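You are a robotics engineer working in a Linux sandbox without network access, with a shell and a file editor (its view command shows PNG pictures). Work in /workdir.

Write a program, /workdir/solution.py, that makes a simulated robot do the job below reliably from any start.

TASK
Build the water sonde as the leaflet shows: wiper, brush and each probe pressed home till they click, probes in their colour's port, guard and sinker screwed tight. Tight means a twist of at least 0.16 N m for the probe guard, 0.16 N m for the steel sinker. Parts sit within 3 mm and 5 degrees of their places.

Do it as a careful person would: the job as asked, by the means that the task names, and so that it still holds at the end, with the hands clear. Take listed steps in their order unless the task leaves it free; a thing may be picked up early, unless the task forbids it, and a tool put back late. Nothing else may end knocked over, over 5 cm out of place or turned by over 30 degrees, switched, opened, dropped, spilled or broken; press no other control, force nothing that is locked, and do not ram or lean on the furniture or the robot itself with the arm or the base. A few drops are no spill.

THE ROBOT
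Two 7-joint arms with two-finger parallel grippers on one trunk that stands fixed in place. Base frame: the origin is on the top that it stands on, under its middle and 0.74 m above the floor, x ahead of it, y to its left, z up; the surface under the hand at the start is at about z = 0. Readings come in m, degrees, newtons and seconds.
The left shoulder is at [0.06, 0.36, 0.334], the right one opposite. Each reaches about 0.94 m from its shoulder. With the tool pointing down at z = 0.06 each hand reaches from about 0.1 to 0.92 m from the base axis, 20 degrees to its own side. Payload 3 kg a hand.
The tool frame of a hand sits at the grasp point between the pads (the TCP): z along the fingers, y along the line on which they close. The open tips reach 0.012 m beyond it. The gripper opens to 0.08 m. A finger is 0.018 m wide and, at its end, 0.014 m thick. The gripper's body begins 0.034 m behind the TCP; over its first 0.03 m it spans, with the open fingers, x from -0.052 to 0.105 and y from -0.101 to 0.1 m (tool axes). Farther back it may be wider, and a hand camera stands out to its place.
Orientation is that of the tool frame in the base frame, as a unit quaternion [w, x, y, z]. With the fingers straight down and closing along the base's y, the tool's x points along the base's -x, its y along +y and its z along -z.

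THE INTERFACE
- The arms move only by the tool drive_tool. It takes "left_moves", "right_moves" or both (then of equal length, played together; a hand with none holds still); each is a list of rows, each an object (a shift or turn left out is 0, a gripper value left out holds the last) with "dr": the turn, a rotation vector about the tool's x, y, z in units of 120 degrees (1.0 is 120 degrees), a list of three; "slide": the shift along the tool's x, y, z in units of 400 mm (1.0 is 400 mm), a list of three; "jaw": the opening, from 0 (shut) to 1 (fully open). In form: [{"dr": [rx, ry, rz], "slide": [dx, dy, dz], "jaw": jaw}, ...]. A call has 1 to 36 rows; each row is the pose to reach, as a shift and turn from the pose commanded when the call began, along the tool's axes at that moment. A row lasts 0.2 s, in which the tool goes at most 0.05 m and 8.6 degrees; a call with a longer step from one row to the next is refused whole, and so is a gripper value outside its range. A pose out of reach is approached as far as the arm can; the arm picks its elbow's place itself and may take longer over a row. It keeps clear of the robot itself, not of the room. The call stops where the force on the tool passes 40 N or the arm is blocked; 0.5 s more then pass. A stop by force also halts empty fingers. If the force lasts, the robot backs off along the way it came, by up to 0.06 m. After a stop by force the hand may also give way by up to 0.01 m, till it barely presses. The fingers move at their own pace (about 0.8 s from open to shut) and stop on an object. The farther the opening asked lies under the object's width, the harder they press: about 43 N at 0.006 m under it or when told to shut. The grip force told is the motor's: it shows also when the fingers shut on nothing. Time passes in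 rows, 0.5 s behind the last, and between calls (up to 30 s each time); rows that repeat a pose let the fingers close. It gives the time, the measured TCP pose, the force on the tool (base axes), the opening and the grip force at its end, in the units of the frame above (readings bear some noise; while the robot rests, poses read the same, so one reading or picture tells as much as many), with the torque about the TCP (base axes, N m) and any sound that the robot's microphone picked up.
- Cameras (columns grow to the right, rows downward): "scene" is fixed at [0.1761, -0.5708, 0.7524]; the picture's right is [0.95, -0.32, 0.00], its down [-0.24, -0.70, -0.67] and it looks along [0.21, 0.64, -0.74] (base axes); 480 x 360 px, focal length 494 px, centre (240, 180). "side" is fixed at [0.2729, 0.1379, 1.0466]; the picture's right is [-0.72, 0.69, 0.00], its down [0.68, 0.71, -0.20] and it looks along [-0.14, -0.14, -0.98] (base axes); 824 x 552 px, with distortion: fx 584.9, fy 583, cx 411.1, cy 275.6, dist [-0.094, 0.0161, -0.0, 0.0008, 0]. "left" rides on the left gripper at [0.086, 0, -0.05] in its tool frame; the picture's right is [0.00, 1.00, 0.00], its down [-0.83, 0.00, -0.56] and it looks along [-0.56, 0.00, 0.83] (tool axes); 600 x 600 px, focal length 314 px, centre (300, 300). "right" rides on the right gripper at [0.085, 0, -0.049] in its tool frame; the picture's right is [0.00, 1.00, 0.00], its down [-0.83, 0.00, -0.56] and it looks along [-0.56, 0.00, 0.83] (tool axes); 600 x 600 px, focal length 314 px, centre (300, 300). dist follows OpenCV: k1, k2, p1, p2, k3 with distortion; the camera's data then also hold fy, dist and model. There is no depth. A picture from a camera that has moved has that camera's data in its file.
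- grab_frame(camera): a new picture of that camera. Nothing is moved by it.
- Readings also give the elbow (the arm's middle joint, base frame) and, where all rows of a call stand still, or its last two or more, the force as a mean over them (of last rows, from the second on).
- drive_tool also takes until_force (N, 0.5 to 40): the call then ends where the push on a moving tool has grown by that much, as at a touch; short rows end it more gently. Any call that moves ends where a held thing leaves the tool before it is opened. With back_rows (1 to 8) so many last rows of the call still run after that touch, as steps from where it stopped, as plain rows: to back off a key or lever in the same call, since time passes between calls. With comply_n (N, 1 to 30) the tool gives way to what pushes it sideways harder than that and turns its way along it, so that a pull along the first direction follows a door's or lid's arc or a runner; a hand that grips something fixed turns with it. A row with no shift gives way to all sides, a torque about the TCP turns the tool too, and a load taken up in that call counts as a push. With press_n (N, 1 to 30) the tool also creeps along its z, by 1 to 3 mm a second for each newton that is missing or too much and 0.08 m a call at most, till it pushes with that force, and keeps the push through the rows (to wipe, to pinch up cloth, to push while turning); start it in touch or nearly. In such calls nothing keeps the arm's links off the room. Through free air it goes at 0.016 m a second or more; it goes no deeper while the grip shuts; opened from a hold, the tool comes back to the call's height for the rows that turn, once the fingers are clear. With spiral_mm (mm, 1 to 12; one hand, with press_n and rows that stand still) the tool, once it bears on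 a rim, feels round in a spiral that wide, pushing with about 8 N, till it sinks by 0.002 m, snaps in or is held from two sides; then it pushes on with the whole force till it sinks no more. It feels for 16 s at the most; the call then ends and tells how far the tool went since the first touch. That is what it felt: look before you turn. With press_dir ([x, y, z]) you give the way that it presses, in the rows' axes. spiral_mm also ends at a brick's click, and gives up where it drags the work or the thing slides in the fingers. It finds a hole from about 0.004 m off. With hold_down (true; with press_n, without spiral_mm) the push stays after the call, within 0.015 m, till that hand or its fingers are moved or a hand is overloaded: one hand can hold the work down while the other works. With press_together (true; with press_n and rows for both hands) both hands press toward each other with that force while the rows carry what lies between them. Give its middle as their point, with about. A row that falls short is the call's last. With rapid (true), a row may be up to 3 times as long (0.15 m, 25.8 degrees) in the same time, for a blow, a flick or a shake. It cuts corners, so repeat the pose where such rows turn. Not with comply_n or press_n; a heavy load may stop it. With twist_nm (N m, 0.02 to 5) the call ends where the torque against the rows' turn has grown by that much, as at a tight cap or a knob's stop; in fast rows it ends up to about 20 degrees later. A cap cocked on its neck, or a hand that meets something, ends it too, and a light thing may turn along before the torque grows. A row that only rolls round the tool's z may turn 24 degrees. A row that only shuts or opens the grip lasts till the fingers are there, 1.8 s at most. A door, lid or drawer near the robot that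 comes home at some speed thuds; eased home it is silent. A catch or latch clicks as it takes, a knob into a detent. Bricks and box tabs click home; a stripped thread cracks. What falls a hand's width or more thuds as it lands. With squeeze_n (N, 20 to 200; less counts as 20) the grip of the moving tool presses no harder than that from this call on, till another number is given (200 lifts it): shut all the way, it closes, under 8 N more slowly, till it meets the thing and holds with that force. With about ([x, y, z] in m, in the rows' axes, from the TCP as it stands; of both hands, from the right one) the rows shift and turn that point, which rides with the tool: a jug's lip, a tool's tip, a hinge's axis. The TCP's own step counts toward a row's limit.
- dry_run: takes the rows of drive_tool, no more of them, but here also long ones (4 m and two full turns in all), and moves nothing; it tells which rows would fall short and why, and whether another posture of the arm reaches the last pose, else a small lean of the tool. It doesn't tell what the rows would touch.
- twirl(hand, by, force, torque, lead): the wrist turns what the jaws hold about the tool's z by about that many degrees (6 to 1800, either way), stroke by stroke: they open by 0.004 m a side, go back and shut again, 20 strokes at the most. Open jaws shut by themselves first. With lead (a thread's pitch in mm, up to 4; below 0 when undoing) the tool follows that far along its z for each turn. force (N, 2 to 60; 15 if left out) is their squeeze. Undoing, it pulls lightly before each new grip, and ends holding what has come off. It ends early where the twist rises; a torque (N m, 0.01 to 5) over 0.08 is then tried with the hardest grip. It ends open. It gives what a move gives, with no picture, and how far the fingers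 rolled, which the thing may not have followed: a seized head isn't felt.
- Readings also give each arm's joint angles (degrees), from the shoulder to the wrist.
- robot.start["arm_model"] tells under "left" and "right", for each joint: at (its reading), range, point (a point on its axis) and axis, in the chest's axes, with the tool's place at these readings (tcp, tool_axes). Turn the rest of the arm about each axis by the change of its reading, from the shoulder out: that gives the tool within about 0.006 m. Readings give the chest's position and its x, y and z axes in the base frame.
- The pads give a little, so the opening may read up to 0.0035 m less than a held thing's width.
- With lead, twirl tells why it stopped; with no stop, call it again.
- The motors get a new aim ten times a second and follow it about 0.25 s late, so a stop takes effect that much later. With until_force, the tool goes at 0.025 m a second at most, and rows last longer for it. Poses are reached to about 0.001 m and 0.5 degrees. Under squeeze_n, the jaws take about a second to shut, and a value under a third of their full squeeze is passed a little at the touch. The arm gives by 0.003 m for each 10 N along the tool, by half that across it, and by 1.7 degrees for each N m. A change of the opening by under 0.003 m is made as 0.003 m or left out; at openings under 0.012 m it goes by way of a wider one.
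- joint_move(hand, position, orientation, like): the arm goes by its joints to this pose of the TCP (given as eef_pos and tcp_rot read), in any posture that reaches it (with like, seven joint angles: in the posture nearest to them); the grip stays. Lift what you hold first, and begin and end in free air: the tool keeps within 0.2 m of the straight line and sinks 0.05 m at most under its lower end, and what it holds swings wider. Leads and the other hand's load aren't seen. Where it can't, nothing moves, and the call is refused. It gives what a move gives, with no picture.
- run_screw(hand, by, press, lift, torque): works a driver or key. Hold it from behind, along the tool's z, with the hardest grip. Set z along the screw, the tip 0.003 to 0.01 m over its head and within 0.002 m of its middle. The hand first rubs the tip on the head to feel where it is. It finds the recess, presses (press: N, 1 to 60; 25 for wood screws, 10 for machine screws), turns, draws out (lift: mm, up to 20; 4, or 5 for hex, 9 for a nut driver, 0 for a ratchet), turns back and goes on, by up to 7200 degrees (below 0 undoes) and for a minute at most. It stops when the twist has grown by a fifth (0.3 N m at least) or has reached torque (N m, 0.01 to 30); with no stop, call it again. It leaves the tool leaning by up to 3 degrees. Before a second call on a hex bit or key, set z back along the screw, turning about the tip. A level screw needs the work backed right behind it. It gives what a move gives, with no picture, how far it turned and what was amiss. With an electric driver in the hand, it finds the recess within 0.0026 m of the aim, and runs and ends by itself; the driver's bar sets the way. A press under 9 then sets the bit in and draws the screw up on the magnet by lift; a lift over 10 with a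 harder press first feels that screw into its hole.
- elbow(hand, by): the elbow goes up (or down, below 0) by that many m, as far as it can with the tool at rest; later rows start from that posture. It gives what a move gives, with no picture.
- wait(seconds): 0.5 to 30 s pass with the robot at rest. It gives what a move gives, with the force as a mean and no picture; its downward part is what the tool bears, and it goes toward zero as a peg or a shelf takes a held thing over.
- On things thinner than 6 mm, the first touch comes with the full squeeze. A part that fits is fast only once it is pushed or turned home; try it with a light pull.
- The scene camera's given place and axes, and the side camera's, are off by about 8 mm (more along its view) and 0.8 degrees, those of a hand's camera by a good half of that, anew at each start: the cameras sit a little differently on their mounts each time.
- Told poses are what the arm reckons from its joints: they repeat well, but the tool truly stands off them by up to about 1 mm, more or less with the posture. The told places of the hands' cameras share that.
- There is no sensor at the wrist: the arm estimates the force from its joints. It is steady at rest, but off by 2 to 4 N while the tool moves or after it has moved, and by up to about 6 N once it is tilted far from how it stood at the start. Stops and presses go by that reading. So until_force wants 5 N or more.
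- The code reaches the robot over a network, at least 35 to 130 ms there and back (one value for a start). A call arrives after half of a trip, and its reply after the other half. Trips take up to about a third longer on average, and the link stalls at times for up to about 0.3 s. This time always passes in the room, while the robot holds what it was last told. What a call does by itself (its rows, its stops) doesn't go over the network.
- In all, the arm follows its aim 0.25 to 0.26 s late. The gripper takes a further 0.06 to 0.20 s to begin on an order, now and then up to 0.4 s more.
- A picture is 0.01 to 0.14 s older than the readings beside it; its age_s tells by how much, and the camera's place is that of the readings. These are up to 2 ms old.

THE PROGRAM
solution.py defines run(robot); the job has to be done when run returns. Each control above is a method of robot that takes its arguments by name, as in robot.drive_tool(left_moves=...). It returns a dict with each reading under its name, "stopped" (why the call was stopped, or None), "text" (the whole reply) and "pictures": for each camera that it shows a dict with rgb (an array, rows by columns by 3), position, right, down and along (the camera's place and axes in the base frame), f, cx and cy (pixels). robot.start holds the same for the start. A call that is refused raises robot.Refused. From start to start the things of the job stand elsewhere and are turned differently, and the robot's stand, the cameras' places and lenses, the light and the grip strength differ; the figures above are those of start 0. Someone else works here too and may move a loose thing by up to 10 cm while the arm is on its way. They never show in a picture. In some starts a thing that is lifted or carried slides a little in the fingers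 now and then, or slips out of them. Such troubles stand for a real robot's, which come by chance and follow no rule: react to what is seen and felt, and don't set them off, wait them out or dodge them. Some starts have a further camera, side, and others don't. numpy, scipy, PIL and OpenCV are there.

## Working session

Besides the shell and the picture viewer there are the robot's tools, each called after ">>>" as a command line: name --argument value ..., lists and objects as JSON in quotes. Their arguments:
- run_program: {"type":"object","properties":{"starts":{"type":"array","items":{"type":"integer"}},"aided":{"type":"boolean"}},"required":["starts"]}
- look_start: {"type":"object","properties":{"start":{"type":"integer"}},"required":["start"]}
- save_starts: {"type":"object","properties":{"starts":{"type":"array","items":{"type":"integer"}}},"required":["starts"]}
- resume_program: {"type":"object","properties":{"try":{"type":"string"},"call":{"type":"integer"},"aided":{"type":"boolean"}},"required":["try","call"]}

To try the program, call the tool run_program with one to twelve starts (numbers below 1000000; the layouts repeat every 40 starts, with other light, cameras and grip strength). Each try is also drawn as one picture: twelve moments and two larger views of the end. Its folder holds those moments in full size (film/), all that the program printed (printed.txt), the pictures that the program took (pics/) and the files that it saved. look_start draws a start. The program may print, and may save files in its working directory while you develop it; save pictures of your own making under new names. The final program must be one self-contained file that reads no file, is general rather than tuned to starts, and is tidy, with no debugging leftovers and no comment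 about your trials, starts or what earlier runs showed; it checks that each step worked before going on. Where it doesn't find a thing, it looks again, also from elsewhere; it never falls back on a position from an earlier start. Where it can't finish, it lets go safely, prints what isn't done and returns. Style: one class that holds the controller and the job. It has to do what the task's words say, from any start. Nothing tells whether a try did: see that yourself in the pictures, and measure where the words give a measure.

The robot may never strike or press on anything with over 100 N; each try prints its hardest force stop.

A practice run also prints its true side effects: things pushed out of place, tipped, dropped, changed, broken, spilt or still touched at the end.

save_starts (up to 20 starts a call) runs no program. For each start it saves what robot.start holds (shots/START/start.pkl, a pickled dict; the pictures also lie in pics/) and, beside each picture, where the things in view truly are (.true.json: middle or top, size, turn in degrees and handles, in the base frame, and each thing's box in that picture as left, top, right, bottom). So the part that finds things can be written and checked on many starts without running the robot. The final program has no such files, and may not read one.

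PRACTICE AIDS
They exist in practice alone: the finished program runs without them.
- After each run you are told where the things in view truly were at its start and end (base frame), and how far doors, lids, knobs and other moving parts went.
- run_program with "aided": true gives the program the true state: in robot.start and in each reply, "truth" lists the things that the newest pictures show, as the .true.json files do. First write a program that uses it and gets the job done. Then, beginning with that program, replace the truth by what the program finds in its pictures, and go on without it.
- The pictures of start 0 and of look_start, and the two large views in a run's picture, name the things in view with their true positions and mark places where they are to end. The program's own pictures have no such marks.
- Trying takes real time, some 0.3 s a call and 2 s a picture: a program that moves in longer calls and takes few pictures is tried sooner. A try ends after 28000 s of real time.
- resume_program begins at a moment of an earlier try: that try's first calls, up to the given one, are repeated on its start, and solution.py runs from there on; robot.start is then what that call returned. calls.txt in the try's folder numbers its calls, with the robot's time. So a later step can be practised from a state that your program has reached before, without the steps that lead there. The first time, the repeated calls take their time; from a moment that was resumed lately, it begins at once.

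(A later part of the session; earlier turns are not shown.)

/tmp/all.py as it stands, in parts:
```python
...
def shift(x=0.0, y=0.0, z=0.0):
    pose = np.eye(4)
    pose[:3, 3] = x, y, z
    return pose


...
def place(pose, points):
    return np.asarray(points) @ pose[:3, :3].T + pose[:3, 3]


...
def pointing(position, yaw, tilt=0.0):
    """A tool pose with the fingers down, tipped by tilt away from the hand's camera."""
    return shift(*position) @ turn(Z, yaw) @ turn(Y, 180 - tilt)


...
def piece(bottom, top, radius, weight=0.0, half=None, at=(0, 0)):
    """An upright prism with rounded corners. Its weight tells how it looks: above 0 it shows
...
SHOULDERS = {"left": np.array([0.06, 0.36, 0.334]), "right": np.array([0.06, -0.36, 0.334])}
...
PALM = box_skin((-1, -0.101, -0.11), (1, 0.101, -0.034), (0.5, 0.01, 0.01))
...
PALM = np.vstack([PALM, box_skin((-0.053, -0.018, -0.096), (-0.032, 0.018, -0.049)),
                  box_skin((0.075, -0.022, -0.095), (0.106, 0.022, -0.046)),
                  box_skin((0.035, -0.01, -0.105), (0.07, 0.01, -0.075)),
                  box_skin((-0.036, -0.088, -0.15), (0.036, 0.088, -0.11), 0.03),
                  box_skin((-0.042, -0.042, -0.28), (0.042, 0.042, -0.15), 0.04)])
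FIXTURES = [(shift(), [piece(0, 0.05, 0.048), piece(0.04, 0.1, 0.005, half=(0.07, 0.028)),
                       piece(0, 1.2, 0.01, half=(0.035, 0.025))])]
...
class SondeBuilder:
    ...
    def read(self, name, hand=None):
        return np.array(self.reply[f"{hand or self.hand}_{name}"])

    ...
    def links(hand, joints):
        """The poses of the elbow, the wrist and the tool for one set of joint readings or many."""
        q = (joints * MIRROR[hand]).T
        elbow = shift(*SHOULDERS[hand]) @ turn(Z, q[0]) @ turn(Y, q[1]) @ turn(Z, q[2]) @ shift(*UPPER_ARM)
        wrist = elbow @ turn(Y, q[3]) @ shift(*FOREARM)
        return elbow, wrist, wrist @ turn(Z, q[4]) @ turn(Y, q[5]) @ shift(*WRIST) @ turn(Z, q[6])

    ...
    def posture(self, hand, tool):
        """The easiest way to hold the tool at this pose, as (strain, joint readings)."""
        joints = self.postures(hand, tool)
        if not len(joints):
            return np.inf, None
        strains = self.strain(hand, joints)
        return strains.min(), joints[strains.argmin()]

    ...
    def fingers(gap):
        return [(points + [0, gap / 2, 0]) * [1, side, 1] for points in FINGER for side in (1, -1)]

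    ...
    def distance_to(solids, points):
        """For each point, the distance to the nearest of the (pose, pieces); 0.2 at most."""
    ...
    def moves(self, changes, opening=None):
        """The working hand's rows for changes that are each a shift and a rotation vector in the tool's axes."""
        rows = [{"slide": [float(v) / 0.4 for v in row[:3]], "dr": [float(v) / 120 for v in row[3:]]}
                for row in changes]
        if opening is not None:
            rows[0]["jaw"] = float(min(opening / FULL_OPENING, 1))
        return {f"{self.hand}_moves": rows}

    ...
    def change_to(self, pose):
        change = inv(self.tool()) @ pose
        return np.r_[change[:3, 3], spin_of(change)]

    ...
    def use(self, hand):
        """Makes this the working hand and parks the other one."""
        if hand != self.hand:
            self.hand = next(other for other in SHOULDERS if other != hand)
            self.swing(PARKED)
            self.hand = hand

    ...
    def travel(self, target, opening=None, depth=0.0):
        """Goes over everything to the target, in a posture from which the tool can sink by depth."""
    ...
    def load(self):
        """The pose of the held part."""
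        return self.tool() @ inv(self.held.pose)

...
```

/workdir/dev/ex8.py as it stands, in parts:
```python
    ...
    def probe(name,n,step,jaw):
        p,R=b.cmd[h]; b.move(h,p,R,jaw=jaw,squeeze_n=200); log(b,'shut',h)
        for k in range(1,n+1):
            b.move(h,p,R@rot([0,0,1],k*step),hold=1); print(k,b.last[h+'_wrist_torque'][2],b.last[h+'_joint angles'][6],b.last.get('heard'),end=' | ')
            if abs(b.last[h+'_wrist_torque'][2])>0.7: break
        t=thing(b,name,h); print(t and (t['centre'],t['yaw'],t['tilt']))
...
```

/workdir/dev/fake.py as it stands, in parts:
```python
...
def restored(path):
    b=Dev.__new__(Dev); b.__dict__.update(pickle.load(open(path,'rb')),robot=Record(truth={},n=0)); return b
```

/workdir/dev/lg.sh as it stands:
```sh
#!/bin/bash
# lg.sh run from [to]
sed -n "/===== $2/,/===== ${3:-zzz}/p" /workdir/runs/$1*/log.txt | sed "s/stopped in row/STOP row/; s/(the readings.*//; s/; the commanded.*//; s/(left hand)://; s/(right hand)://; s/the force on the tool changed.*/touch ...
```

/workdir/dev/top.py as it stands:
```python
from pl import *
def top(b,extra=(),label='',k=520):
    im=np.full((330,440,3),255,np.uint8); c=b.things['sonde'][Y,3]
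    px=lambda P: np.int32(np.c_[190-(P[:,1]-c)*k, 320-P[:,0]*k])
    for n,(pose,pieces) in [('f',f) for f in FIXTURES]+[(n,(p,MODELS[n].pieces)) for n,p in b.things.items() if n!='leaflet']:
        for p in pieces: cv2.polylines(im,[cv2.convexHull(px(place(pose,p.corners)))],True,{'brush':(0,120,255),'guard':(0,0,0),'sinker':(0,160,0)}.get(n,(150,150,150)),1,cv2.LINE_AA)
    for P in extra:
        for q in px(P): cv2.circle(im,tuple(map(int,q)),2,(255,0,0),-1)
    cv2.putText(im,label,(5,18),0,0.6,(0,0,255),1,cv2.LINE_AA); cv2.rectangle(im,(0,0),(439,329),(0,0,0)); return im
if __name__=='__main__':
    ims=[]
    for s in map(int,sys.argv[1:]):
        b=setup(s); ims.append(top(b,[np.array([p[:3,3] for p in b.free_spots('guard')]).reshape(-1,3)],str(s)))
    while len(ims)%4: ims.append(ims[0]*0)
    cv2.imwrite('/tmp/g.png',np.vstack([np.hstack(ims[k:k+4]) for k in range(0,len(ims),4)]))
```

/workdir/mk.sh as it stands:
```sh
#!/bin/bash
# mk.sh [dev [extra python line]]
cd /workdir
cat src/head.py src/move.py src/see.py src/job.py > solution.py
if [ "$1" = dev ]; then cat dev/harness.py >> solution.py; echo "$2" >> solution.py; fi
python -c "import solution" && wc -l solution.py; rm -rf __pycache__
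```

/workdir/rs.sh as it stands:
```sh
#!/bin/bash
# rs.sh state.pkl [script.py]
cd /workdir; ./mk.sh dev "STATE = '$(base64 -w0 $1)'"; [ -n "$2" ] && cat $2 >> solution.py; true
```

```bash
cd /workdir && W=260 dev/lg.sh 025_start46 guard | head -50; echo; W=260 dev/lg.sh 025_start47 guard | head -40
```

```text
===== guard after call 231
  #233 t411.0 l 9  p[0.2206 -0.2547 0.3297] F[2 1 0] Tz-0.04 g0.08 q[36 31 50 86 -22 84 12] head pan, tilt: [-6.1, 60.9]
  #236 t413.0 l 5  p[0.2493 -0.2325 0.3300] F[-1 -1 -0] Tz-0.17 g0.08 q[32 27 50 90 -20 83 9] head pan, tilt: [-6.1, 60.9]
find guard [234, 237] r0.67 err[1.1 0.2 -0.5] yaw -84.5 true -3.0 tilt 90
note guard [ 0.2178 -0.2676  0.0425] err[1.1 0.2 -0.5] yaw -84.5 true -3.0 tilt 90
plan guard 0 None 0.0s
plan guard 4 right tilt 35 w 0.0315 cost 6.8 0.3s
  #238 t415.6 l 3  p[0.2496 -0.2326 0.4506] F[0 2 -1] Tz-0.13 g0.08 q[36 27 50 72 -19 100 7] head pan, tilt: [-6.1, 60.9]
  #239 t420.6 l JM  p[0.4910 0.7217 0.4574] F[-0 -1 -1] Tz-0.04 g0.08 q[49 0 -89 100 0 80 -0] head pan, tilt: [-6.1, 60.9]
  #240 t423.9 r JM  p[0.2289 -0.3850 0.4500] F[2 -0 1] Tz0.11 g0.0796 q[-34 -52 -13 150 31 120 52] head pan, tilt: [-6.1, 60.9]
  #241 dry right hand would fall short: row 25, 26 (row 25: the arm would meet the robots body; short by 0.012 m and 0.0 degrees; no clear posture reaches the last pose from here; it does with the tool turned by [-1.0, 9.0, 12.0] degrees about the base axes)
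  #242 t425.0 r JM  p[0.2290 -0.3853 0.4501] F[2 -0 1] Tz0.12 g0.0796 q[-34 -52 -13 150 31 120 52] head pan, tilt: [-6.1, 60.9]
  #243 dry right hand would fall short: row 25, 26 (row 25: the arm would meet the robots body; short by 0.022 m and 0.0 degrees; no clear posture reaches the last pose from here; it does with the tool turned by [-1.0, 9.0, 12.0] degrees about the base axes)
RECOVER guard
  #245 t429.4 r 17  p[0.3945 -0.3542 0.3300] F[-0 1 -0] Tz0.16 g0.0796 q[-3 -32 5 148 1 73 -9] head pan, tilt: [-6.1, 60.9]
  #248 t431.7 r 6  p[0.3770 -0.2570 0.3310] F[0 -1 -1] Tz0.14 g0.0796 q[3 -33 13 148 8 74 1] head pan, tilt: [-6.1, 60.9]
find guard [246, 249] r0.57 err[-0.0 2.0 -0.5] yaw -84.7 true -3.0 tilt 90
note guard [ 0.2169 -0.2658  0.0425] err[-0.0 2.0 -0.5] yaw -84.7 true -3.0 tilt 90
plan guard 0 None 0.0s
plan guard 4 right tilt 35 w 0.0315 cost 10.4 0.3s
  #250 dry right hand would fall short: row 24, 25, 26 (row 24: the arm would meet the robots body; short by 0.004 m and 1.0 degrees; no clear posture reaches the last pose from here; it does with the tool turned by [-1.0, 9.0, 12.0] degrees about the base axe
  #251 t434.6 r 3  p[0.3765 -0.2573 0.4498] F[1 0 -1] Tz0.07 g0.0796 q[3 -35 11 132 6 92 2] head pan, tilt: [-6.1, 60.9]
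  #252 t436.7 r JM  p[0.2280 -0.3833 0.4498] F[1 1 1] Tz-0.06 g0.0796 q[-34 -52 -13 151 31 120 52] head pan, tilt: [-6.1, 60.9]
  #253 dry right hand would fall short: row 24, 25, 26 (row 24: the arm would meet the robots body; short by 0.008 m and 1.0 degrees; no clear posture reaches the last pose from here; it does with the tool turned by [-1.0, 9.0, 12.0] degrees about the base axe
RECOVER guard
  #255 t441.1 r 17  p[0.3929 -0.3511 0.3289] F[1 -1 -2] Tz0.08 g0.0796 q[-3 -32 5 148 1 74 -10] head pan, tilt: [-6.1, 60.9]
  #258 t443.4 r 6  p[0.3759 -0.2531 0.3300] F[1 0 -1] Tz0.03 g0.0796 q[3 -33 13 148 8 74 1] head pan, tilt: [-6.1, 60.9]
find guard [256, 259] r0.56 err[0.4 1.9 -0.5] yaw -85.4 true -3.0 tilt 90
note guard [ 0.2181 -0.2658  0.0425] err[0.4 1.9 -0.5] yaw -85.4 true -3.0 tilt 90
plan guard 0 None 0.0s
plan guard 4 right tilt 35 w 0.0315 cost 14.6 0.4s
  #260 dry right hand would fall short: row 24, 25, 26 (row 24: the arm would meet the robots body; short by 0.006 m and 2.0 degrees; no clear posture reaches the last pose from here; it does with the tool turned by [-1.0, 9.0, 12.0] degrees about the base axe
  #261 t446.3 r 3  p[0.3762 -0.2532 0.4499] F[2 1 -0] Tz0.09 g0.0796 q[3 -35 11 132 6 92 1] head pan, tilt: [-6.1, 60.9]
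  #262 t448.4 r JM  p[0.2270 -0.3831 0.4502] F[1 2 -0] Tz0.03 g0.0796 q[-36 -53 -12 151 31 120 52] head pan, tilt: [-6.1, 60.9]
  #263 dry right hand would fall short: row 24, 25, 26 (row 24: the arm would meet the robots body; short by 0.005 m and 1.0 degrees; no clear posture reaches the last pose from here; it does with the tool turned by [-1.0, 9.0, 12.0] degrees about the base axe
RECOVER guard
  #265 t452.8 r 17  p[0.3936 -0.3509 0.3294] F[-0 2 0] Tz0.11 g0.0796 q[-4 -32 6 148 1 74 -10] head pan, tilt: [-6.1, 60.9]
  #268 t454.9 r 6  p[0.3763 -0.2537 0.3296] F[2 -0 -0] Tz0.03 g0.0796 q[3 -33 14 148 8 74 0] head pan, tilt: [-6.1, 60.9]
find guard [266, 269] r0.54 err[-0.1 1.9 -0.5] yaw -84.7 true -3.0 tilt 90
note guard [ 0.2169 -0.2659  0.0425] err[-0.1 1.9 -0.5] yaw -84.7 true -3.0 tilt 90
plan guard 0 None 0.0s
plan guard 4 None 0.2s
plan guard 16 None 0.2s
RECOVER guard
  #270 t457.8 r 3  p[0.3761 -0.2544 0.4300] F[1 1 -1] Tz0.07 g0.0796 q[1 -36 13 136 7 89 0] head pan, tilt: [-6.1, 60.9]
  #272 t460.0 r 7  p[0.3926 -0.3513 0.3299] F[1 1 0] Tz0.03 g0.0796 q[-4 -32 5 148 1 74 -9] head pan, tilt: [-6.1, 60.9]
  #275 t462.3 r 6  p[0.3763 -0.2535 0.3299] F[1 -1 -1] Tz0.05 g0.0796 q[3 -33 13 148 8 74 1] head pan, tilt: [-6.1, 60.9]
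find guard [273, 276] r0.58 err[-0.1 2.0 -0.5] yaw -84.6 true -3.0 tilt 90
note guard [ 0.2167 -0.2658  0.0425] err[-0.1 2.0 -0.5] yaw -84.6 true -3.0 tilt 90
plan guard 0 None 0.0s

===== guard after call 233
  #235 t428.0 r 12  p[0.4077 -0.4420 0.3312] F[1 -1 -3] Tz-0.09 g0.0801 q[22 -32 -31 144 -16 75 7]
  #238 t430.3 r 6  p[0.4168 -0.3414 0.3295] F[1 1 -2] Tz-0.01 g0.0801 q[27 -30 -22 145 -9 73 17]
find guard [236, 239] r0.61 err[0.3 -0.7 -0.5] yaw 179.5 true -99.0 tilt 90
note guard [ 0.4788 -0.3943  0.0425] err[0.3 -0.7 -0.5] yaw 179.5 true -99.0 tilt 90
plan guard 0 None 0.0s
plan guard 4 left tilt 55 w 0.0315 cost 7.7 0.9s
  #240 t433.5 r 3  p[0.4165 -0.3424 0.4506] F[1 1 -3] Tz-0.10 g0.0801 q[28 -32 -20 129 -8 91 18]
  #241 t436.5 r JM  p[0.4909 -0.7224 0.4579] F[1 0 -2] Tz-0.03 g0.0801 q[49 0 -90 100 0 80 -0]
  #242 dry left hand would fall short: row 20, 25, 26 (row 20: the arm is stretched; short by 0.053 m and 332.0 degrees; another posture of the arm reaches the last pose)
  #243 dry left hand would fall short: row 20, 25, 26 (row 20: the arm is stretched; short by 0.053 m and 332.0 degrees; another posture of the arm reaches the last pose)
RECOVER guard
  #244 t438.4 l JM  p[0.4915 0.7223 0.4575] F[2 1 1] Tz-0.10 g0.0218 q[52 -1 -91 100 -1 80 0]
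  #245 t441.8 r JM  p[0.4084 -0.4438 0.4502] F[1 -0 -4] Tz-0.09 g0.0801 q[-7 -30 -5 129 -3 91 -5]
  #247 t443.9 r 6  p[0.4081 -0.4427 0.3296] F[1 0 -2] Tz-0.05 g0.0801 q[-7 -27 -5 145 -4 73 -5]
  #250 t446.1 r 6  p[0.4186 -0.3441 0.3302] F[0 0 -2] Tz0.00 g0.0801 q[-1 -27 2 145 3 72 6]
find guard [248, 251] r0.61 err[0.7 -0.2 -0.5] yaw 179.1 true -99.0 tilt 90
note guard [ 0.4792 -0.3942  0.0425] err[0.7 -0.2 -0.5] yaw 179.1 true -99.0 tilt 90
plan guard 0 None 0.0s
plan guard 4 left tilt -55 w 0.0315 cost 7.7 0.8s
  #252 t449.4 r 3  p[0.4179 -0.3440 0.4506] F[2 1 -3] Tz-0.24 g0.0801 q[-1 -30 2 129 2 90 6]
  #253 t453.0 r JM  p[0.4910 -0.7219 0.4572] F[0 1 -2] Tz-0.06 g0.0801 q[48 0 -88 100 1 80 -0]
  #254 dry left hand would fall short: row 25, 26 (row 25: the arm would meet the other arm; short by 0.155 m and 0.0 degrees; another posture of the arm reaches the last pose)
  #255 dry left hand would fall short: row 25, 26 (row 25: the arm would meet the other arm; short by 0.155 m and 0.0 degrees; another posture of the arm reaches the last pose)
RECOVER guard
  #256 t455.0 l JM  p[0.4914 0.7222 0.4571] F[2 1 -0] Tz-0.01 g0.0218 q[52 -1 -91 100 -0 80 0]
  #257 t458.2 r JM  p[0.4088 -0.4427 0.4497] F[0 0 -2] Tz-0.10 g0.0801 q[-7 -30 -4 129 -3 91 -5]
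  #259 t460.2 r 6  p[0.4092 -0.4431 0.3302] F[0 -1 -2] Tz-0.07 g0.0801 q[-7 -27 -5 145 -4 73 -5]
  #262 t462.5 r 6  p[0.4186 -0.3435 0.3301] F[2 0 -2] Tz-0.07 g0.0801 q[-1 -27 3 145 2 72 6]
find guard [260, 263] r0.62 err[0.6 -0.5 -0.5] yaw 179.5 true -99.0 tilt 90
note guard [ 0.4791 -0.3941  0.0425] err[0.6 -0.5 -0.5] yaw 179.5 true -99.0 tilt 90
plan guard 0 None 0.0s
plan guard 4 left tilt 35 w 0.0125 cost 9.6 2.1s
  #264 t466.9 r 3  p[0.4181 -0.3441 0.4504] F[0 -0 -3] Tz-0.12 g0.0801 q[-1 -30 2 129 2 91 6]
  #265 t470.5 r JM  p[0.4908 -0.7218 0.4577] F[0 1 -3] Tz-0.15 g0.0801 q[48 -2 -87 100 -2 80 1]
  #266 dry left hand would fall short: row 20, 25, 26 (row 20: the arm is stretched; short by 0.053 m and 335.0 degrees; another posture of the arm reaches the last pose)
  #267 dry left hand would fall short: row 20, 25, 26 (row 20: the arm is stretched; short by 0.053 m and 335.0 degrees; another posture of the arm reaches the last pose)
RECOVER guard
  #268 t472.5 l JM  p[0.4913 0.7220 0.4576] F[2 0 0] Tz-0.06 g0.0218 q[51 1 -92 100 1 80 -1]
  #269 t475.7 r JM  p[0.4089 -0.4430 0.4500] F[-0 -1 -2] Tz-0.12 g0.0801 q[-6 -30 -5 129 -3 91 -5]
```

```bash
cd /workdir && ls runs/025_start45 && cat > dev/ex12.py <<'EOF'
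def SCRIPT(b):
    rng = np.random.default_rng(0); out = []
    b.use("left"); b.travel(pointing((0.4, 0.05, 0.35), -30))
    arms = [(shift(*s[:2]), [piece(0, 0.7, 0.075)]) for s in SHOULDERS.values()]
    t0 = time.time()
    while len(out) < 900 and time.time() - t0 < 1500:
        c = [(0.06, -0.36), (0, 0), (0.06, 0.36)][len(out) % 3]
        a, r = rng.uniform(-100, 100), rng.uniform(0.08, 0.3)
        p = (c[0] + r * np.cos(np.radians(a)), c[1] + r * np.sin(np.radians(a)), rng.choice([0.03, 0.1, 0.2, 0.33, 0.45]))
        tool = pointing(p, rng.uniform(-180, 180), rng.choice([0, 0, 0, 25, 45, -25]))
        d = b.distance_to(FIXTURES + arms, place(tool, np.vstack([PALM] + b.fingers(0.08)))).min()
        if not 0 < d < 0.09 or b.posture("left", tool)[1] is None: continue
        above = shift(0.08) @ tool
        txt = b.robot.r.dry_run(**b.moves([b.change_to(above), b.change_to(tool)]))["text"]
        out.append((tool, d, txt))
    pickle.dump((out, b.read("joint angles", "right")), open("probe.pkl", "wb")); print(len(out), time.time() - t0)
EOF
./rs.sh runs/025_start45/state_185.pkl dev/ex12.py
```

```text
calls.txt
film
film.png
log.txt
pics
printed.txt
rec.pkl
solution.py
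state_108.pkl
state_128.pkl
state_145.pkl
state_162.pkl
state_185.pkl
state_51.pkl
state_73.pkl
state_90.pkl
1242 solution.py
```

>>> resume_program --try "025_start45" --call 185 --aided true

```text
start 45: the program ran to its end; ended at 393 s after 905 calls; force stops 0; side effects: none; picture: runs/026_start45/film.png
truly, at the start (base frame, m): wiper motor middle [0.22, 0.108, 0.052], turned -72.0 degrees; acidity probe middle [0.252, 0.171, 0.047], turned -72.0 degrees; conductivity probe middle [0.189, 0.204, 0.047], turned -72.0 degrees; oxygen probe middle [0.267, 0.123, 0.047], turned -72.0 degrees; turbidity probe middle [0.205, 0.156, 0.047], turned -72.0 degrees; nitrate probe middle [0.237, 0.219, 0.047], turned -72.0 degrees; wiper brush middle [0.385, 0.193, 0.008], turned 69.0 degrees; probe guard middle [0.239, -0.182, 0.043], turned -26.0 degrees; steel sinker middle [0.419, -0.259, 0.011], turned 99.0 degrees; bleed knob middle [0.39, 0.46, 0.01], turned -90.0 degrees; vacuum gauge middle [0.4, 0.55, 0.017], turned -90.0 degrees; extraction cartridge middle [0.295, 0.441, 0.047], turned -90.0 degrees; extraction cartridge middle [0.295, 0.487, 0.047], turned -90.0 degrees; extraction cartridge middle [0.295, 0.533, 0.047], turned -90.0 degrees; leaflet middle [0.552, 0.097, 0.133], turned -85.0 degrees; extraction cartridge middle [0.295, 0.579, 0.047], turned -90.0 degrees
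truly, at the end (base frame, m): wiper motor middle [0.29, 0.0, 0.135], turned 117.0 degrees; acidity probe middle [0.261, 0.001, 0.13], turned 172.0 degrees; conductivity probe middle [0.281, -0.028, 0.13], turned -153.0 degrees; oxygen probe middle [0.313, -0.017, 0.13], turned 119.0 degrees; turbidity probe middle [0.314, 0.018, 0.13], turned 126.0 degrees; nitrate probe middle [0.281, 0.028, 0.13], turned 35.0 degrees; wiper brush middle [0.291, 0.0, 0.176], turned 89.0 degrees; probe guard middle [0.239, -0.182, 0.043], turned -26.0 degrees; steel sinker middle [0.419, -0.259, 0.011], turned 99.0 degrees; leaflet middle [0.552, 0.097, 0.133], turned -85.0 degrees; probe block middle [0.228, 0.163, 0.011], turned -72.0 degrees
900 571.9379785060883
time 328.6
```

```bash
cd /workdir/dev && cat > t5.py <<'EOF'
from fake import *
import re,collections
out,qr=pickle.load(open('/workdir/runs/026_start45/probe.pkl','rb'))
C=collections.Counter(re.sub(r'[-0-9.]+','#',t) for _,_,t in out)
for k,v in C.most_common(): print(v,k[:330])
b=restored('/workdir/runs/025_start45/state_185.pkl')
EOF
python t5.py
```

```text
569 every row is in reach
103 left hand would fall short: row #, # (row #: the arm would meet the robot's body; short by # m and # degrees; another posture of the arm reaches the last pose)
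37 left hand would fall short: row # (row #: the arm would meet the robot's body; short by # m and # degrees; no clear posture reaches the last pose from here; it does with the tool turned by [#, #, #] degrees about the base axes)
28 left hand would fall short: row # (row #: the arm would meet the robot's body; short by # m and # degrees; another posture of the arm reaches the last pose)
23 left hand would fall short: row #, # (row #: the arm would meet the robot's body; short by # m and # degrees; no clear posture reaches the last pose from here; it does with the tool turned by [#, #, #] degrees about the base axes)
22 left hand would fall short: row # (row #: joint # at its end (# is at the shoulder); short by # m and # degrees; another posture of the arm reaches the last pose)
22 left hand would fall short: row #, # (row #: joint # at its end (# is at the shoulder); short by # m and # degrees; another posture of the arm reaches the last pose)
19 left hand would fall short: row # (row #: the arm would meet the other arm; short by # m and # degrees; no clear posture reaches the last pose from here; it does with the tool turned by [#, #, #] degrees about the base axes)
14 left hand would fall short: row #, # (row #: joint #, # at its end (# is at the shoulder); short by # m and # degrees; another posture of the arm reaches the last pose)
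14 left hand would fall short: row #, # (row #: joint # at its end (# is at the shoulder); short by # m and # degrees; no clear posture reaches the last pose from here; it does with the tool turned by [#, #, #] degrees about the base axes)
11 left hand would fall short: row #, # (row #: joint #, # at its end (# is at the shoulder); short by # m and # degrees; no clear posture reaches the last pose from here; it does with the tool turned by [#, #, #] degrees about the base axes)
7 left hand would fall short: row #, # (row #: the arm would meet the other arm; short by # m and # degrees; no clear posture reaches the last pose from here; it does with the tool turned by [#, #, #] degrees about the base axes)
6 left hand would fall short: row #, # (row #: the arm is stretched; short by # m and # degrees; no clear posture reaches the last pose from here; it does with the tool turned by [#, #, #] degrees about the base axes)
4 left hand would fall short: row #, # (row #: the arm is stretched; short by # m and # degrees; another posture of the arm reaches the last pose)
4 left hand would fall short: row # (row #: joint #, # at its end (# is at the shoulder); short by # m and # degrees; another posture of the arm reaches the last pose)
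2 left hand would fall short: row # (row #: joint # at its end (# is at the shoulder); short by # m and # degrees; no clear posture reaches the last pose from here; it does with the tool turned by [#, #, #] degrees about the base axes)
2 left hand would fall short: row # (row #: the arm is stretched; short by # m and # degrees; another posture of the arm reaches the last pose)
2 left hand would fall short: row # (row #: the arm would meet the robot's body; short by # m and # degrees; no clear posture reaches the last pose from here)
2 left hand would fall short: row # (row #: the arm would meet the other arm; short by # m and # degrees; no clear posture reaches the last pose from here)
2 left hand would fall short: row #, # (row #: the arm is stretched; short by # m and # degrees; no clear posture reaches the last pose from here)
2 left hand would fall short: row #, # (row #: the arm would meet the other arm; short by # m and # degrees; no clear posture reaches the last pose from here)
2 left hand would fall short: row #, # (row #: the arm would meet the robot's body; short by # m and # degrees; no clear posture reaches the last pose from here)
1 left hand would fall short: row # (row #: joint #, # at its end (# is at the shoulder); short by # m and # degrees; no clear posture reaches the last pose from here)
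1 left hand would fall short: row #, # (row #: joint # at its end (# is at the shoulder); short by # m and # degrees; no clear posture reaches the last pose from here)
1 left hand would fall short: row #, # (row #: the arm would meet the other arm; short by # m and # degrees; another posture of the arm reaches the last pose)
```

View /workdir/runs/026_start45/film.png

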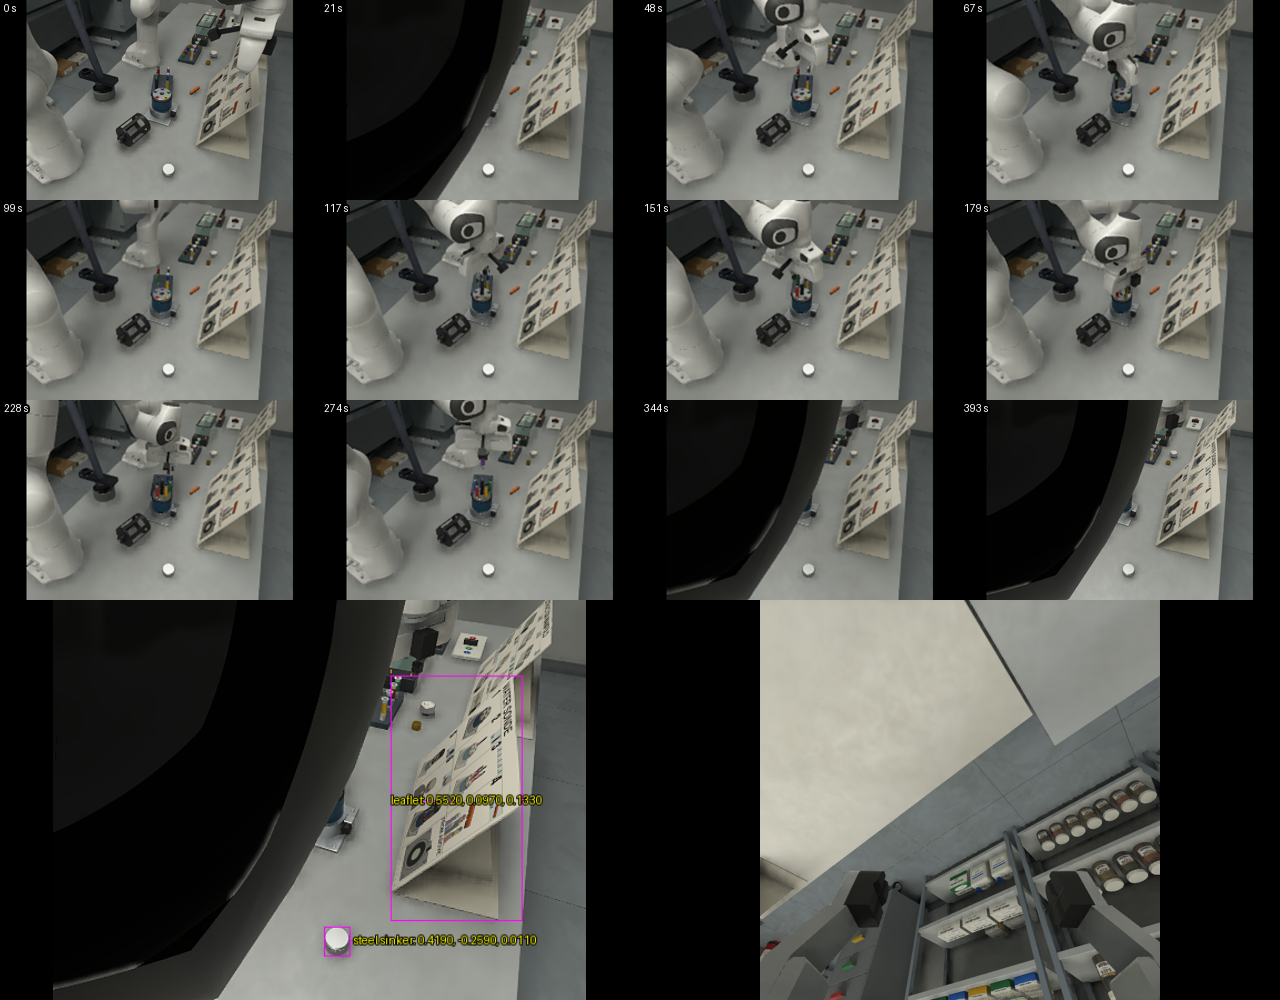

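```bash
cd /workdir/dev && cat > t5.py <<'EOF'
from fake import *
import re,collections
out,qr=pickle.load(open('/workdir/runs/026_start45/probe.pkl','rb'))
b=restored('/workdir/runs/025_start45/state_185.pkl')
print(qr)
rows=[]
for i,(tool,d,t) in enumerate(out):
    lab='ok' if 'every row' in t else 'alt' if 'another posture' in t else 'NO'
    why='' if lab=='ok' else 'body' if "body" in t else 'arm' if 'other arm' in t else 'lim'
    P=place(tool,np.vstack([PALM]+b.fingers(0.08)))
    k=int(np.argmin([norm(tool[:2,3]-c) for c in ((0.06,-0.36),(0,0),(0.06,0.36))]))
    s,q=b.posture('left',tool); e,w,_=b.links('left',q)
    c=np.array(((0.06,-0.36),(0,0),(0.06,0.36))[k])
    rows.append((k,lab,why,d,tool[2,3],s,norm(w[:2,3]-c),norm(place(tool,(0,0,-0.207))[:2]-c),np.degrees(np.arccos(-tool[2,2])),norm(tool[:2,3]-c)))
for k,nm in enumerate(('other','pole','own')):
    print(nm)
    for z in(0.03,0.1,0.2,0.33,0.45):
        R=[r for r in rows if r[0]==k and abs(r[4]-z)<1e-6]
        print(' z',z,'NO:',' '.join(f"{r[3]*1e3:.0f}{r[2][0]}{'' if r[5]<8 else '*'}" for r in sorted(R,key=lambda r:r[3]) if r[1]=='NO'))
        print('       ok:',' '.join(f"{r[3]*1e3:.0f}{'' if r[1]=='ok' else r[2][0]}" for r in sorted(R,key=lambda r:r[3]) if r[1]!='NO' and r[3]<0.055))
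EOF
python t5.py
```

```text
[ 53.4  -1.4 -92.5  99.9  -1.5  80.1   0.9]
other
 z 0.03 NO: 0b 1b 2b 2a* 5b 6b 7b 8b 11b 12l 14b 14b 15b 15l 16b 17b 17b 86l
       ok: 19 20b 23 29 30 31 33 34 39b 42 43 44 45 46 46 47 48 52b 54b
 z 0.1 NO: 0a 2b 3b 3b 7b 8b 8b 10b 12b 13b 14b* 14a 16b 17b 20b* 25b 27a 44a 44l 53a 59l
       ok: 14 15b 22 26 26 28l 29 32 33 33 34 34 35 38 39 41 41 43b 43 44 44b 45 46b 47 48 50
 z 0.2 NO: 5b 6b 6a 9a 9a 9l 15a 21a 24a 29b 35l 45a 51l 61b
       ok: 1 1 2 7b 8 11 13 19b 20 20 21 21b 26b 27 28 28 29 31l 32 33 34 35 37 39 39 40b 43 46 47 52 54
 z 0.33 NO: 4a 4a 5a 5a* 6a 16a 16l 21a 21a 22a 29a 31l 32a 40a
       ok: 1 2 2 2 5b 6 7 9 12 14 15 18l 19 20 20 22 24b 26 27b 31b 35 35 37 39 41 41 42b 46 47 52 52
 z 0.45 NO: 7a 9l 17a 25a
       ok: 1b 1b 7 11b 11b 13 13 13 14 16 29a 31 40 46 46 53
pole
 z 0.03 NO: 1b 2b* 6l* 15b* 16l* 17b 17b* 18b 23b
       ok: 0 5 5b 6 6 6 7 7b 9b 9l 10b 10 11b 12b 12b 12b 13l 13 14 14l 15b 16b 17l 17b 19 19 22l 22 23 24 25 26 27b 28b 28 28 29b 29 29 30 30b 31 34 36 37 37 38 40 42 48 48 48 52 53 54
 z 0.1 NO: 0b 6l* 7b 10l* 22b 22l* 23b 24b* 33b 38l* 39l*
       ok: 0 1 3b 3 3 3b 6 7 11 12l 12 13 14 14 15 15l 16b 16l 18b 18b 21 22l 23l 23b 25 25b 28 29 30l 33b 34 35b 36b 37 37l 39l 39 41 41l 42 43b 44 50 50b 51b 52l 52 53 54 54
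 z 0.2 NO: 11a 14b 21l*
       ok: 0 1 2b 4 4b 6b 6l 7 8l 8 9l 9 9 9b 12 13b 15 16 19 19b 20 20 22 23 24 24 24b 24 27 27b 27b 29 31 32 32 36 36 37 37 38b 39 39 39 40 41 42 42b 42 46b 47 50 51b 55b
 z 0.33 NO: 8b 16a
       ok: 1 3 7b 7 8l 9 10 11 13 15b 16 16 17 17 18 19l 20 20 21 21 24 26 26 26 27 28 28 29l 29b 32 32 32 33b 37b 37b 37 37 40 43 44 45 45 48b 49b 50 51 54
 z 0.45 NO: 
       ok: 2 3 3 3 4 6b 7 8 8b 9 9 9b 10 12 13 14 14b 17 17l 19 20 20l 20 22 25 25 26 26 27 27 27 29b 32 32 33 33 33b 33 33 34b 34 34 34 35 36 37 37 38 38 39 39 39 40 40b 40 41b 41 42b 43 43 43 44 44b 46b 46 47 48 49b 50 51
own
 z 0.03 NO: 0l* 0l* 2l* 3b 4b 4b* 5b* 5l* 5l 5b* 6b* 7b* 9b 13b* 13l* 13l* 14b* 17b* 17l* 18b*
       ok: 5 12b 18 18 21b 21l 23b 24b 26 27b 27 32 33l 34l 34b 35 36 36b 37l 39 42b 43 43l 46b 47 48b 49b 50l 50 51 54
 z 0.1 NO: 1l* 2b* 6l* 7b* 10b* 12l* 12l* 15l* 15b 26l* 30l* 38l* 52b* 56l*
       ok: 17l 27l 27l 30l 32b 34l 35b 36l 44 45 48l 49l
 z 0.2 NO: 2l*
       ok: 4l 8b 14l 20 21l 22l 28 31b 33 36l 48b 49b
 z 0.33 NO: 
       ok: 1b 2b 2 5 5 7 8 9 9 12 12 12 14 15 16 16 17 19 20 24 24 24 24b 24 28 35 36 36 37 40 41 43 44 44 46 46b 47 51 52 52 52 53 53 54 54 54 55
 z 0.45 NO: 
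       ok: 1 6 7 7 8 9 10 10 12 12 13 13 13 14 17 19 20 22l 24 25 26 26 26 26 27 30 31 31 31 32 33 36 37 39 39 41 41 41 42 42 42 44l 44 44 44 45 46 50 50 52 52 53 53 54
```

```bash
cd /workdir && for r in 50 52 41; do echo "=== $r"; grep -B4 -A1 -E "REFUSED|dry" runs/025_start$r/log.txt | sed "s/row [0-9, ]*(/(/; s/head pan.*//" | cut -c1-230 | head -48; done
```

```text
=== 50
  #74 t114.3 r 1  p[0.2896 0.1001 0.1550] F[1 -1 2] Tz0.00 g0.023 q[53 10 10 135 -4 34 51] 
  #75 t115.3 r 2  p[0.2895 0.0995 0.2057] F[1 0 1] Tz-0.05 g0.023 q[53 4 11 134 -2 41 50] 
===== red probe after call 75
plan red probe 0 right tilt 0 w 0.014 cost 2.8 2.9s
  #76 dry right hand would fall short: (row 23: the arm would meet the other arm; short by 0.006 m and 5.0 degrees; another posture of the arm reaches the last pose)
  #77 t119.9 r 6  p[0.2900 0.1004 0.4497] F[0 0 1] Tz0.04 g0.023 q[51 -9 12 112 2 77 47] 
  #78 joint_move REFUSED it found no way there; nothing moved
RECOVER red probe
plan red probe 0 right tilt 0 w 0.014 cost 3.4 2.5s
  #79 dry right hand would fall short: (row 26: the arm would meet the robot's body; short by 0.039 m and 0.0 degrees; no clear posture reaches the last pose from here; it does with the tool turned by [4.0, 14.0, 0.0] degrees abou
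  #80 joint_move REFUSED it found no way there; nothing moved
RECOVER red probe
--
  #85 t134.6 r 6 {'until_force': 8} p[0.2248 0.3353 0.1055] F[1 1 2] Tz-0.03 g0.03 q[55 49 28 85 -26 53 -105] 
  #86 t136.8 r 8 {'until_force': 8} p[0.2248 0.3349 0.0763] F[0 0 1] Tz0.08 g0.03 q[56 52 26 84 -27 50 -104] 
  #87 t137.9 r 1  p[0.2249 0.3349 0.0762] F[1 0 1] Tz0.10 g0.013 q[56 52 27 84 -27 51 -104] 
  #88 t138.9 r 2  p[0.2247 0.3346 0.1258] F[2 -0 0] Tz-0.25 g0.013 q[54 47 29 85 -25 54 -105] 
  #89 dry right hand would fall short: (row 1: the arm would meet the other arm; short by 0.139 m and 0.0 degrees; another posture of the arm reaches the last pose)
  #90 t140.5 r 8  p[0.2247 0.3351 0.1275] F[2 0 1] Tz-0.16 g0.013 q[54 47 29 85 -25 54 -105] right hand out of reach, approached as far as the arm can: (row 1: the arm would meet the other arm; short by 0.039 m and 0.0 degrees) 
--
  #118 t195.1 r 1  p[0.3130 0.0825 0.1473] F[1 0 1] Tz0.02 g0.0216 q[59 11 2 135 -1 34 -95] 
  #119 t196.2 r 2  p[0.3138 0.0827 0.1980] F[0 1 0] Tz0.01 g0.0216 q[58 5 2 134 -1 41 -95] 
===== green probe after call 119
plan green probe 0 right tilt 0 w 0.014 cost 2.7 1.7s
  #120 dry right hand would fall short: (row 26: the arm would meet the robot's body; short by 0.041 m and 0.0 degrees; no clear posture reaches the last pose from here; it does with the tool turned by [-4.0, 14.0, 0.0] degrees ab
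  #121 t200.3 r 6  p[0.3146 0.0817 0.4493] F[1 0 1] Tz-0.05 g0.0216 q[56 -9 4 112 0 78 -97] 
  #122 joint_move REFUSED it found no way there; nothing moved
RECOVER green probe
plan green probe 0 right tilt 0 w 0.014 cost 2.7 1.9s
  #123 dry right hand would fall short: (row 26: the arm would meet the robot's body; short by 0.041 m and 0.0 degrees; no clear posture reaches the last pose from here; it does with the tool turned by [15.0, 0.0, 0.0] degrees abo
  #124 joint_move REFUSED it found no way there; nothing moved
RECOVER green probe
--
  #269 t461.2 r 36 {'twist_nm': 0.3} p[0.2894 0.0990 0.2139] F[2 -0 1] Tz-0.17 g0.0311 q[16 6 48 133 -6 44 -179] 
  #270 t462.2 r 1  p[0.2893 0.0990 0.2138] F[2 -1 1] Tz-0.07 g0.0481 q[16 6 48 133 -6 44 -179] 
  #271 t463.3 r 2  p[0.2891 0.0988 0.2642] F[1 -2 1] Tz0.00 g0.0481 q[15 -2 49 130 1 51 -185] 
===== sinker after call 271
  #272 dry right hand would fall short: (row 22: joint 2, 7 at its end (1 is at the shoulder); short by 0.004 m and 115.0 degrees; another posture of the arm reaches the last pose)
  #273 t465.1 r 5  p[0.2895 0.0991 0.4500] F[1 -1 1] Tz-0.12 g0.0481 q[16 -12 43 111 8 78 -191] 
=== 52
  #90 t140.8 r 5 {'until_force': 8} p[0.2831 0.2091 0.0954] F[-2 0 1] Tz-0.01 g0.0299 q[42 34 28 113 -24 39 -186]
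  #91 t143.0 r 8 {'until_force': 8} p[0.2835 0.2090 0.0667] F[-1 1 2] Tz0.07 g0.0299 q[43 38 26 112 -27 36 -184]
  #92 t144.1 r 1  p[0.2835 0.2090 0.0663] F[-2 1 2] Tz0.16 g0.014 q[43 38 26 112 -27 36 -184]
  #93 t145.1 r 2  p[0.2830 0.2086 0.1162] F[-2 2 -1] Tz0.00 g0.014 q[40 32 30 113 -24 41 -186]
  #94 dry right hand would fall short: (row 16: joint 2, 7 at its end (1 is at the shoulder); short by 0.003 m and 124.0 degrees; another posture of the arm reaches the last pose)
  #95 t147.9 r 8  p[0.2815 0.2085 0.4505] F[-0 0 2] Tz-0.01 g0.014 q[34 11 39 90 -7 82 -197]
--
  #105 t170.5 r 1  p[0.3139 0.0822 0.1491] F[-1 0 1] Tz0.08 g0.0218 q[42 11 18 136 -6 34 82]
  #106 t171.4 r 2  p[0.3134 0.0825 0.1989] F[-2 1 0] Tz-0.07 g0.0218 q[41 5 19 134 -2 41 80]
===== green probe after call 106
plan green probe 0 right tilt 0 w 0.014 cost 2.6 2.2s
  #107 dry right hand would fall short: (row 22: the arm would meet the robot's body; short by 0.003 m and 122.0 degrees; another posture of the arm reaches the last pose)
  #108 t175.9 r 6  p[0.3143 0.0832 0.4506] F[-1 0 2] Tz-0.03 g0.0218 q[40 -10 19 112 4 78 76]
--
  #130 t214.8 r 6 {'until_force': 8} p[0.2842 0.2591 0.0956] F[-1 1 2] Tz0.07 g0.03 q[55 38 17 102 -16 42 -175]
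  #131 t216.9 r 8 {'until_force': 8} p[0.2845 0.2595 0.0660] F[-1 2 1] Tz0.01 g0.03 q[55 42 16 101 -17 39 -174]
  #132 t218.1 r 1  p[0.2845 0.2596 0.0660] F[-1 2 1] Tz0.01 g0.0138 q[55 42 16 101 -17 39 -174]
  #133 t219.1 r 2  p[0.2849 0.2591 0.1159] F[-2 -0 -0] Tz0.01 g0.0138 q[53 36 19 102 -16 44 -175]
  #134 dry right hand would fall short: (row 17: joint 2, 7 at its end (1 is at the shoulder); short by 0.002 m and 105.0 degrees; another posture of the arm reaches the last pose)
  #135 t222.0 r 8  p[0.2842 0.2613 0.4501] F[-1 1 -0] Tz-0.12 g0.0138 q[53 20 22 76 -7 85 -181]
--
plan sinker 0 left tilt 0 w 0.042 cost 3.7 3.0s
  #303 t490.6 r 3  p[0.3172 -0.1478 0.4502] F[1 -0 0] Tz-0.18 g0.08 q[27 -35 9 132 5 92 3]
  #304 t494.3 r JM  p[0.4911 -0.7223 0.4576] F[-1 2 2] Tz-0.02 g0.08 q[53 -1 -92 100 -1 80 0]
  #305 t499.7 l JM  p[0.2152 -0.2675 0.4496] F[-0 1 2] Tz-0.06 g0.08 q[61 17 18 79 -5 84 -71]
  #306 dry left hand would fall short: (row 3: the arm would meet the other arm; short by 0.015 m and 0.0 degrees; another posture of the arm reaches the last pose)
  #307 t500.6 l JM  p[0.2154 -0.2673 0.4496] F[-0 1 2] Tz-0.06 g0.08 q[61 17 18 79 -5 84 -71]
  #308 dry left hand would fall short: (row 3: the arm would meet the other arm; short by 0.018 m and 0.0 degrees; another posture of the arm reaches the last pose)
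RECOVER sinker
  #309 dry left hand would fall short: (row 8: the arm would meet the other arm; short by 0.008 m and 5.0 degrees; another posture of the arm reaches the last pose)
  #310 joint_move REFUSED it found no way there; nothing moved
RECOVER sinker
  #311 dry left hand would fall short: (row 8: the arm would meet the other arm; short by 0.008 m and 5.0 degrees; another posture of the arm reaches the last pose)
  #312 joint_move REFUSED it found no way there; nothing moved
RECOVER sinker
  #313 dry left hand would fall short: (row 8: the arm would meet the other arm; short by 0.008 m and 5.0 degrees; another posture of the arm reaches the last pose)
  #314 joint_move REFUSED it found no way there; nothing moved
RECOVER sinker
  #315 dry left hand would fall short: (row 8: the arm would meet the other arm; short by 0.008 m and 5.0 degrees; another posture of the arm reaches the last pose)
  #316 joint_move REFUSED it found no way there; nothing moved
RECOVER sinker
  #317 dry left hand would fall short: (row 8: the arm would meet the other arm; short by 0.008 m and 5.0 degrees; another posture of the arm reaches the last pose)
  #318 joint_move REFUSED it found no way there; nothing moved
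=== 41
find sinker [5, 8, 28, 31, 34] r0.65 err[-1.0 0.7 0.0] yaw 0.0 true 33.0 tilt 0
note sinker [ 0.247  -0.1323  0.    ] err[-1.0 0.7 0.0] yaw 0.0 true 33.0 tilt 0
===== wiper after call 49
plan wiper 0 right tilt 0 w 0.015 cost 1.5 1.5s
  #50 dry right hand would fall short: (row 19: joint 7 at its end (1 is at the shoulder); short by 0.002 m and 69.0 degrees; another posture of the arm reaches the last pose)
  #51 t76.3 r 7  p[0.2898 -0.0007 0.4508] F[1 0 0] Tz-0.01 g0.0801 q[43 -25 12 126 5 78 -174]
--
  #102 t170.4 r 1  p[0.3126 -0.0167 0.1473] F[2 -0 0] Tz-0.08 g0.0216 q[41 -0 13 151 1 29 74]
  #103 t171.4 r 2  p[0.3129 -0.0172 0.1982] F[1 -1 -3] Tz-0.19 g0.0216 q[41 -8 13 150 4 38 72]
===== green probe after call 103
plan green probe 0 right tilt 0 w 0.014 cost 2.4 2.5s
  #104 dry right hand would fall short: (row 19: the arm would meet the robot's body; short by 0.003 m and 115.0 degrees; another posture of the arm reaches the last pose)
  #105 t176.0 r 6  p[0.3125 -0.0171 0.4502] F[-1 0 -1] Tz-0.22 g0.0216 q[41 -25 10 126 5 78 71]
--
plan brush 0 left tilt 12 w 0.014 cost 5.8 0.4s
  #190 t324.8 r 3  p[0.2203 -0.0424 0.4504] F[0 -2 -1] Tz-0.04 g0.0795 q[50 -31 10 129 4 91 -5]
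  #191 t328.6 r JM  p[0.4911 -0.7221 0.4575] F[2 -0 -2] Tz0.03 g0.0795 q[52 -1 -92 100 -1 80 0]
  #192 t332.6 l JM  p[0.1304 -0.2212 0.4500] F[1 2 0] Tz0.03 g0.0801 q[59 -3 25 108 -2 64 16]
  #193 dry left hand would fall short: (row 7: the arm would meet the other arm; short by 0.005 m and 0.0 degrees; no clear posture reaches the last pose from here; it does with the tool turned by [-5.0, 14.0, -3.0] degrees about 
  #194 t333.6 l JM  p[0.1307 -0.2211 0.4501] F[0 2 0] Tz0.00 g0.0801 q[59 -3 25 108 -2 64 16]
  #195 dry left hand would fall short: (row 7: the arm would meet the other arm; short by 0.005 m and 0.0 degrees; no clear posture reaches the last pose from here; it does with the tool turned by [-5.0, 14.0, -3.0] degrees about 
RECOVER brush
--
note brush [ 0.1325 -0.2179  0.    ] err[0.5 2.1 -0.3] yaw 112.3 true -68.0 tilt 0
find sinker [198, 201] r0.76 err[0.7 1.9 0.0] yaw 0.0 true 33.0 tilt 0
note sinker [ 0.2487 -0.1311  0.    ] err[0.7 1.9 0.0] yaw 0.0 true 33.0 tilt 0
plan brush 0 left tilt 0 w 0.068 cost 5.7 0.3s
  #202 dry left hand would fall short: (row 18: the arm would meet the robot's body; short by 0.006 m and 1.0 degrees; no clear posture reaches the last pose from here; it does with the tool turned by [-14.0, 6.0, 0.0] degrees abo
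  #203 t339.7 l 3  p[0.2201 -0.2144 0.4513] F[2 0 1] Tz-0.04 g0.0801 q[55 14 23 82 -7 95 -5]
  #204 t342.3 l JM  p[0.1319 -0.2178 0.4494] F[-0 0 1] Tz0.05 g0.0801 q[60 4 24 97 -1 80 -74]
  #205 dry left hand would fall short: (row 10: the arm would meet the other arm; short by 0.005 m and 0.0 degrees; no clear posture reaches the last pose from here; it does with the tool turned by [-14.0, -6.0, 0.0] degrees about
RECOVER brush
--
note brush [ 0.1322 -0.2183  0.    ] err[0.2 1.7 -0.3] yaw 112.2 true -68.0 tilt 0
find sinker [208, 211] r0.75 err[0.6 1.6 0.0] yaw 0.0 true 33.0 tilt 0
note sinker [ 0.2486 -0.1314  0.    ] err[0.6 1.6 0.0] yaw 0.0 true 33.0 tilt 0
plan brush 0 left tilt -12 w 0.014 cost 5.9 0.3s
  #212 dry left hand would fall short: (row 18: the arm would meet the robot's body; short by 0.018 m and 9.0 degrees; no clear posture reaches the last pose from here; it does with the tool turned by [-14.0, -6.0, 0.0] degrees ab
  #213 t349.8 l 3  p[0.2204 -0.2116 0.4505] F[1 -1 0] Tz0.01 g0.0801 q[63 13 14 82 -4 94 -6]
  #214 t354.3 l JM  p[0.1319 -0.2184 0.4503] F[2 0 1] Tz0.01 g0.0801 q[58 -4 25 108 -2 63 -164]
  #215 dry left hand would fall short: (row 8: the arm would meet the other arm; short by 0.014 m and 1.0 degrees; no clear posture reaches the last pose from here; it does with the tool turned by [-14.0, -6.0, 0.0] degrees about 
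RECOVER brush
  #216 dry left hand would fall short: (row 5: the arm would meet the other arm; short by 0.006 m and 7.0 degrees; another posture of the arm reaches the last pose)
  #217 t359.0 l JM  p[0.2196 -0.2247 0.4497] F[0 -1 1] Tz0.00 g0.0801 q[60 16 18 78 -6 96 -5]
--
note brush [ 0.1324 -0.2174  0.    ] err[0.4 2.6 -0.3] yaw 112.2 true -68.0 tilt 0
find sinker [220, 223] r0.75 err[0.7 1.7 0.0] yaw 0.0 true 33.0 tilt 0
note sinker [ 0.2487 -0.1313  0.    ] err[0.7 1.7 0.0] yaw 0.0 true 33.0 tilt 0
```

```bash
cd /workdir/dev && python top.py 0 1 2 3 4 5 6 7 8 9 10 11 12 13 14 15 16 17 18 19 && cp /tmp/g.png /tmp/g1.png && python top.py 20 21 22 23 24 25 26 27 28 29 30 31 32 33 34 35 36 37 38 39 && cp /tmp/g.png /tmp/g2.png
```

```text
(no output)
```

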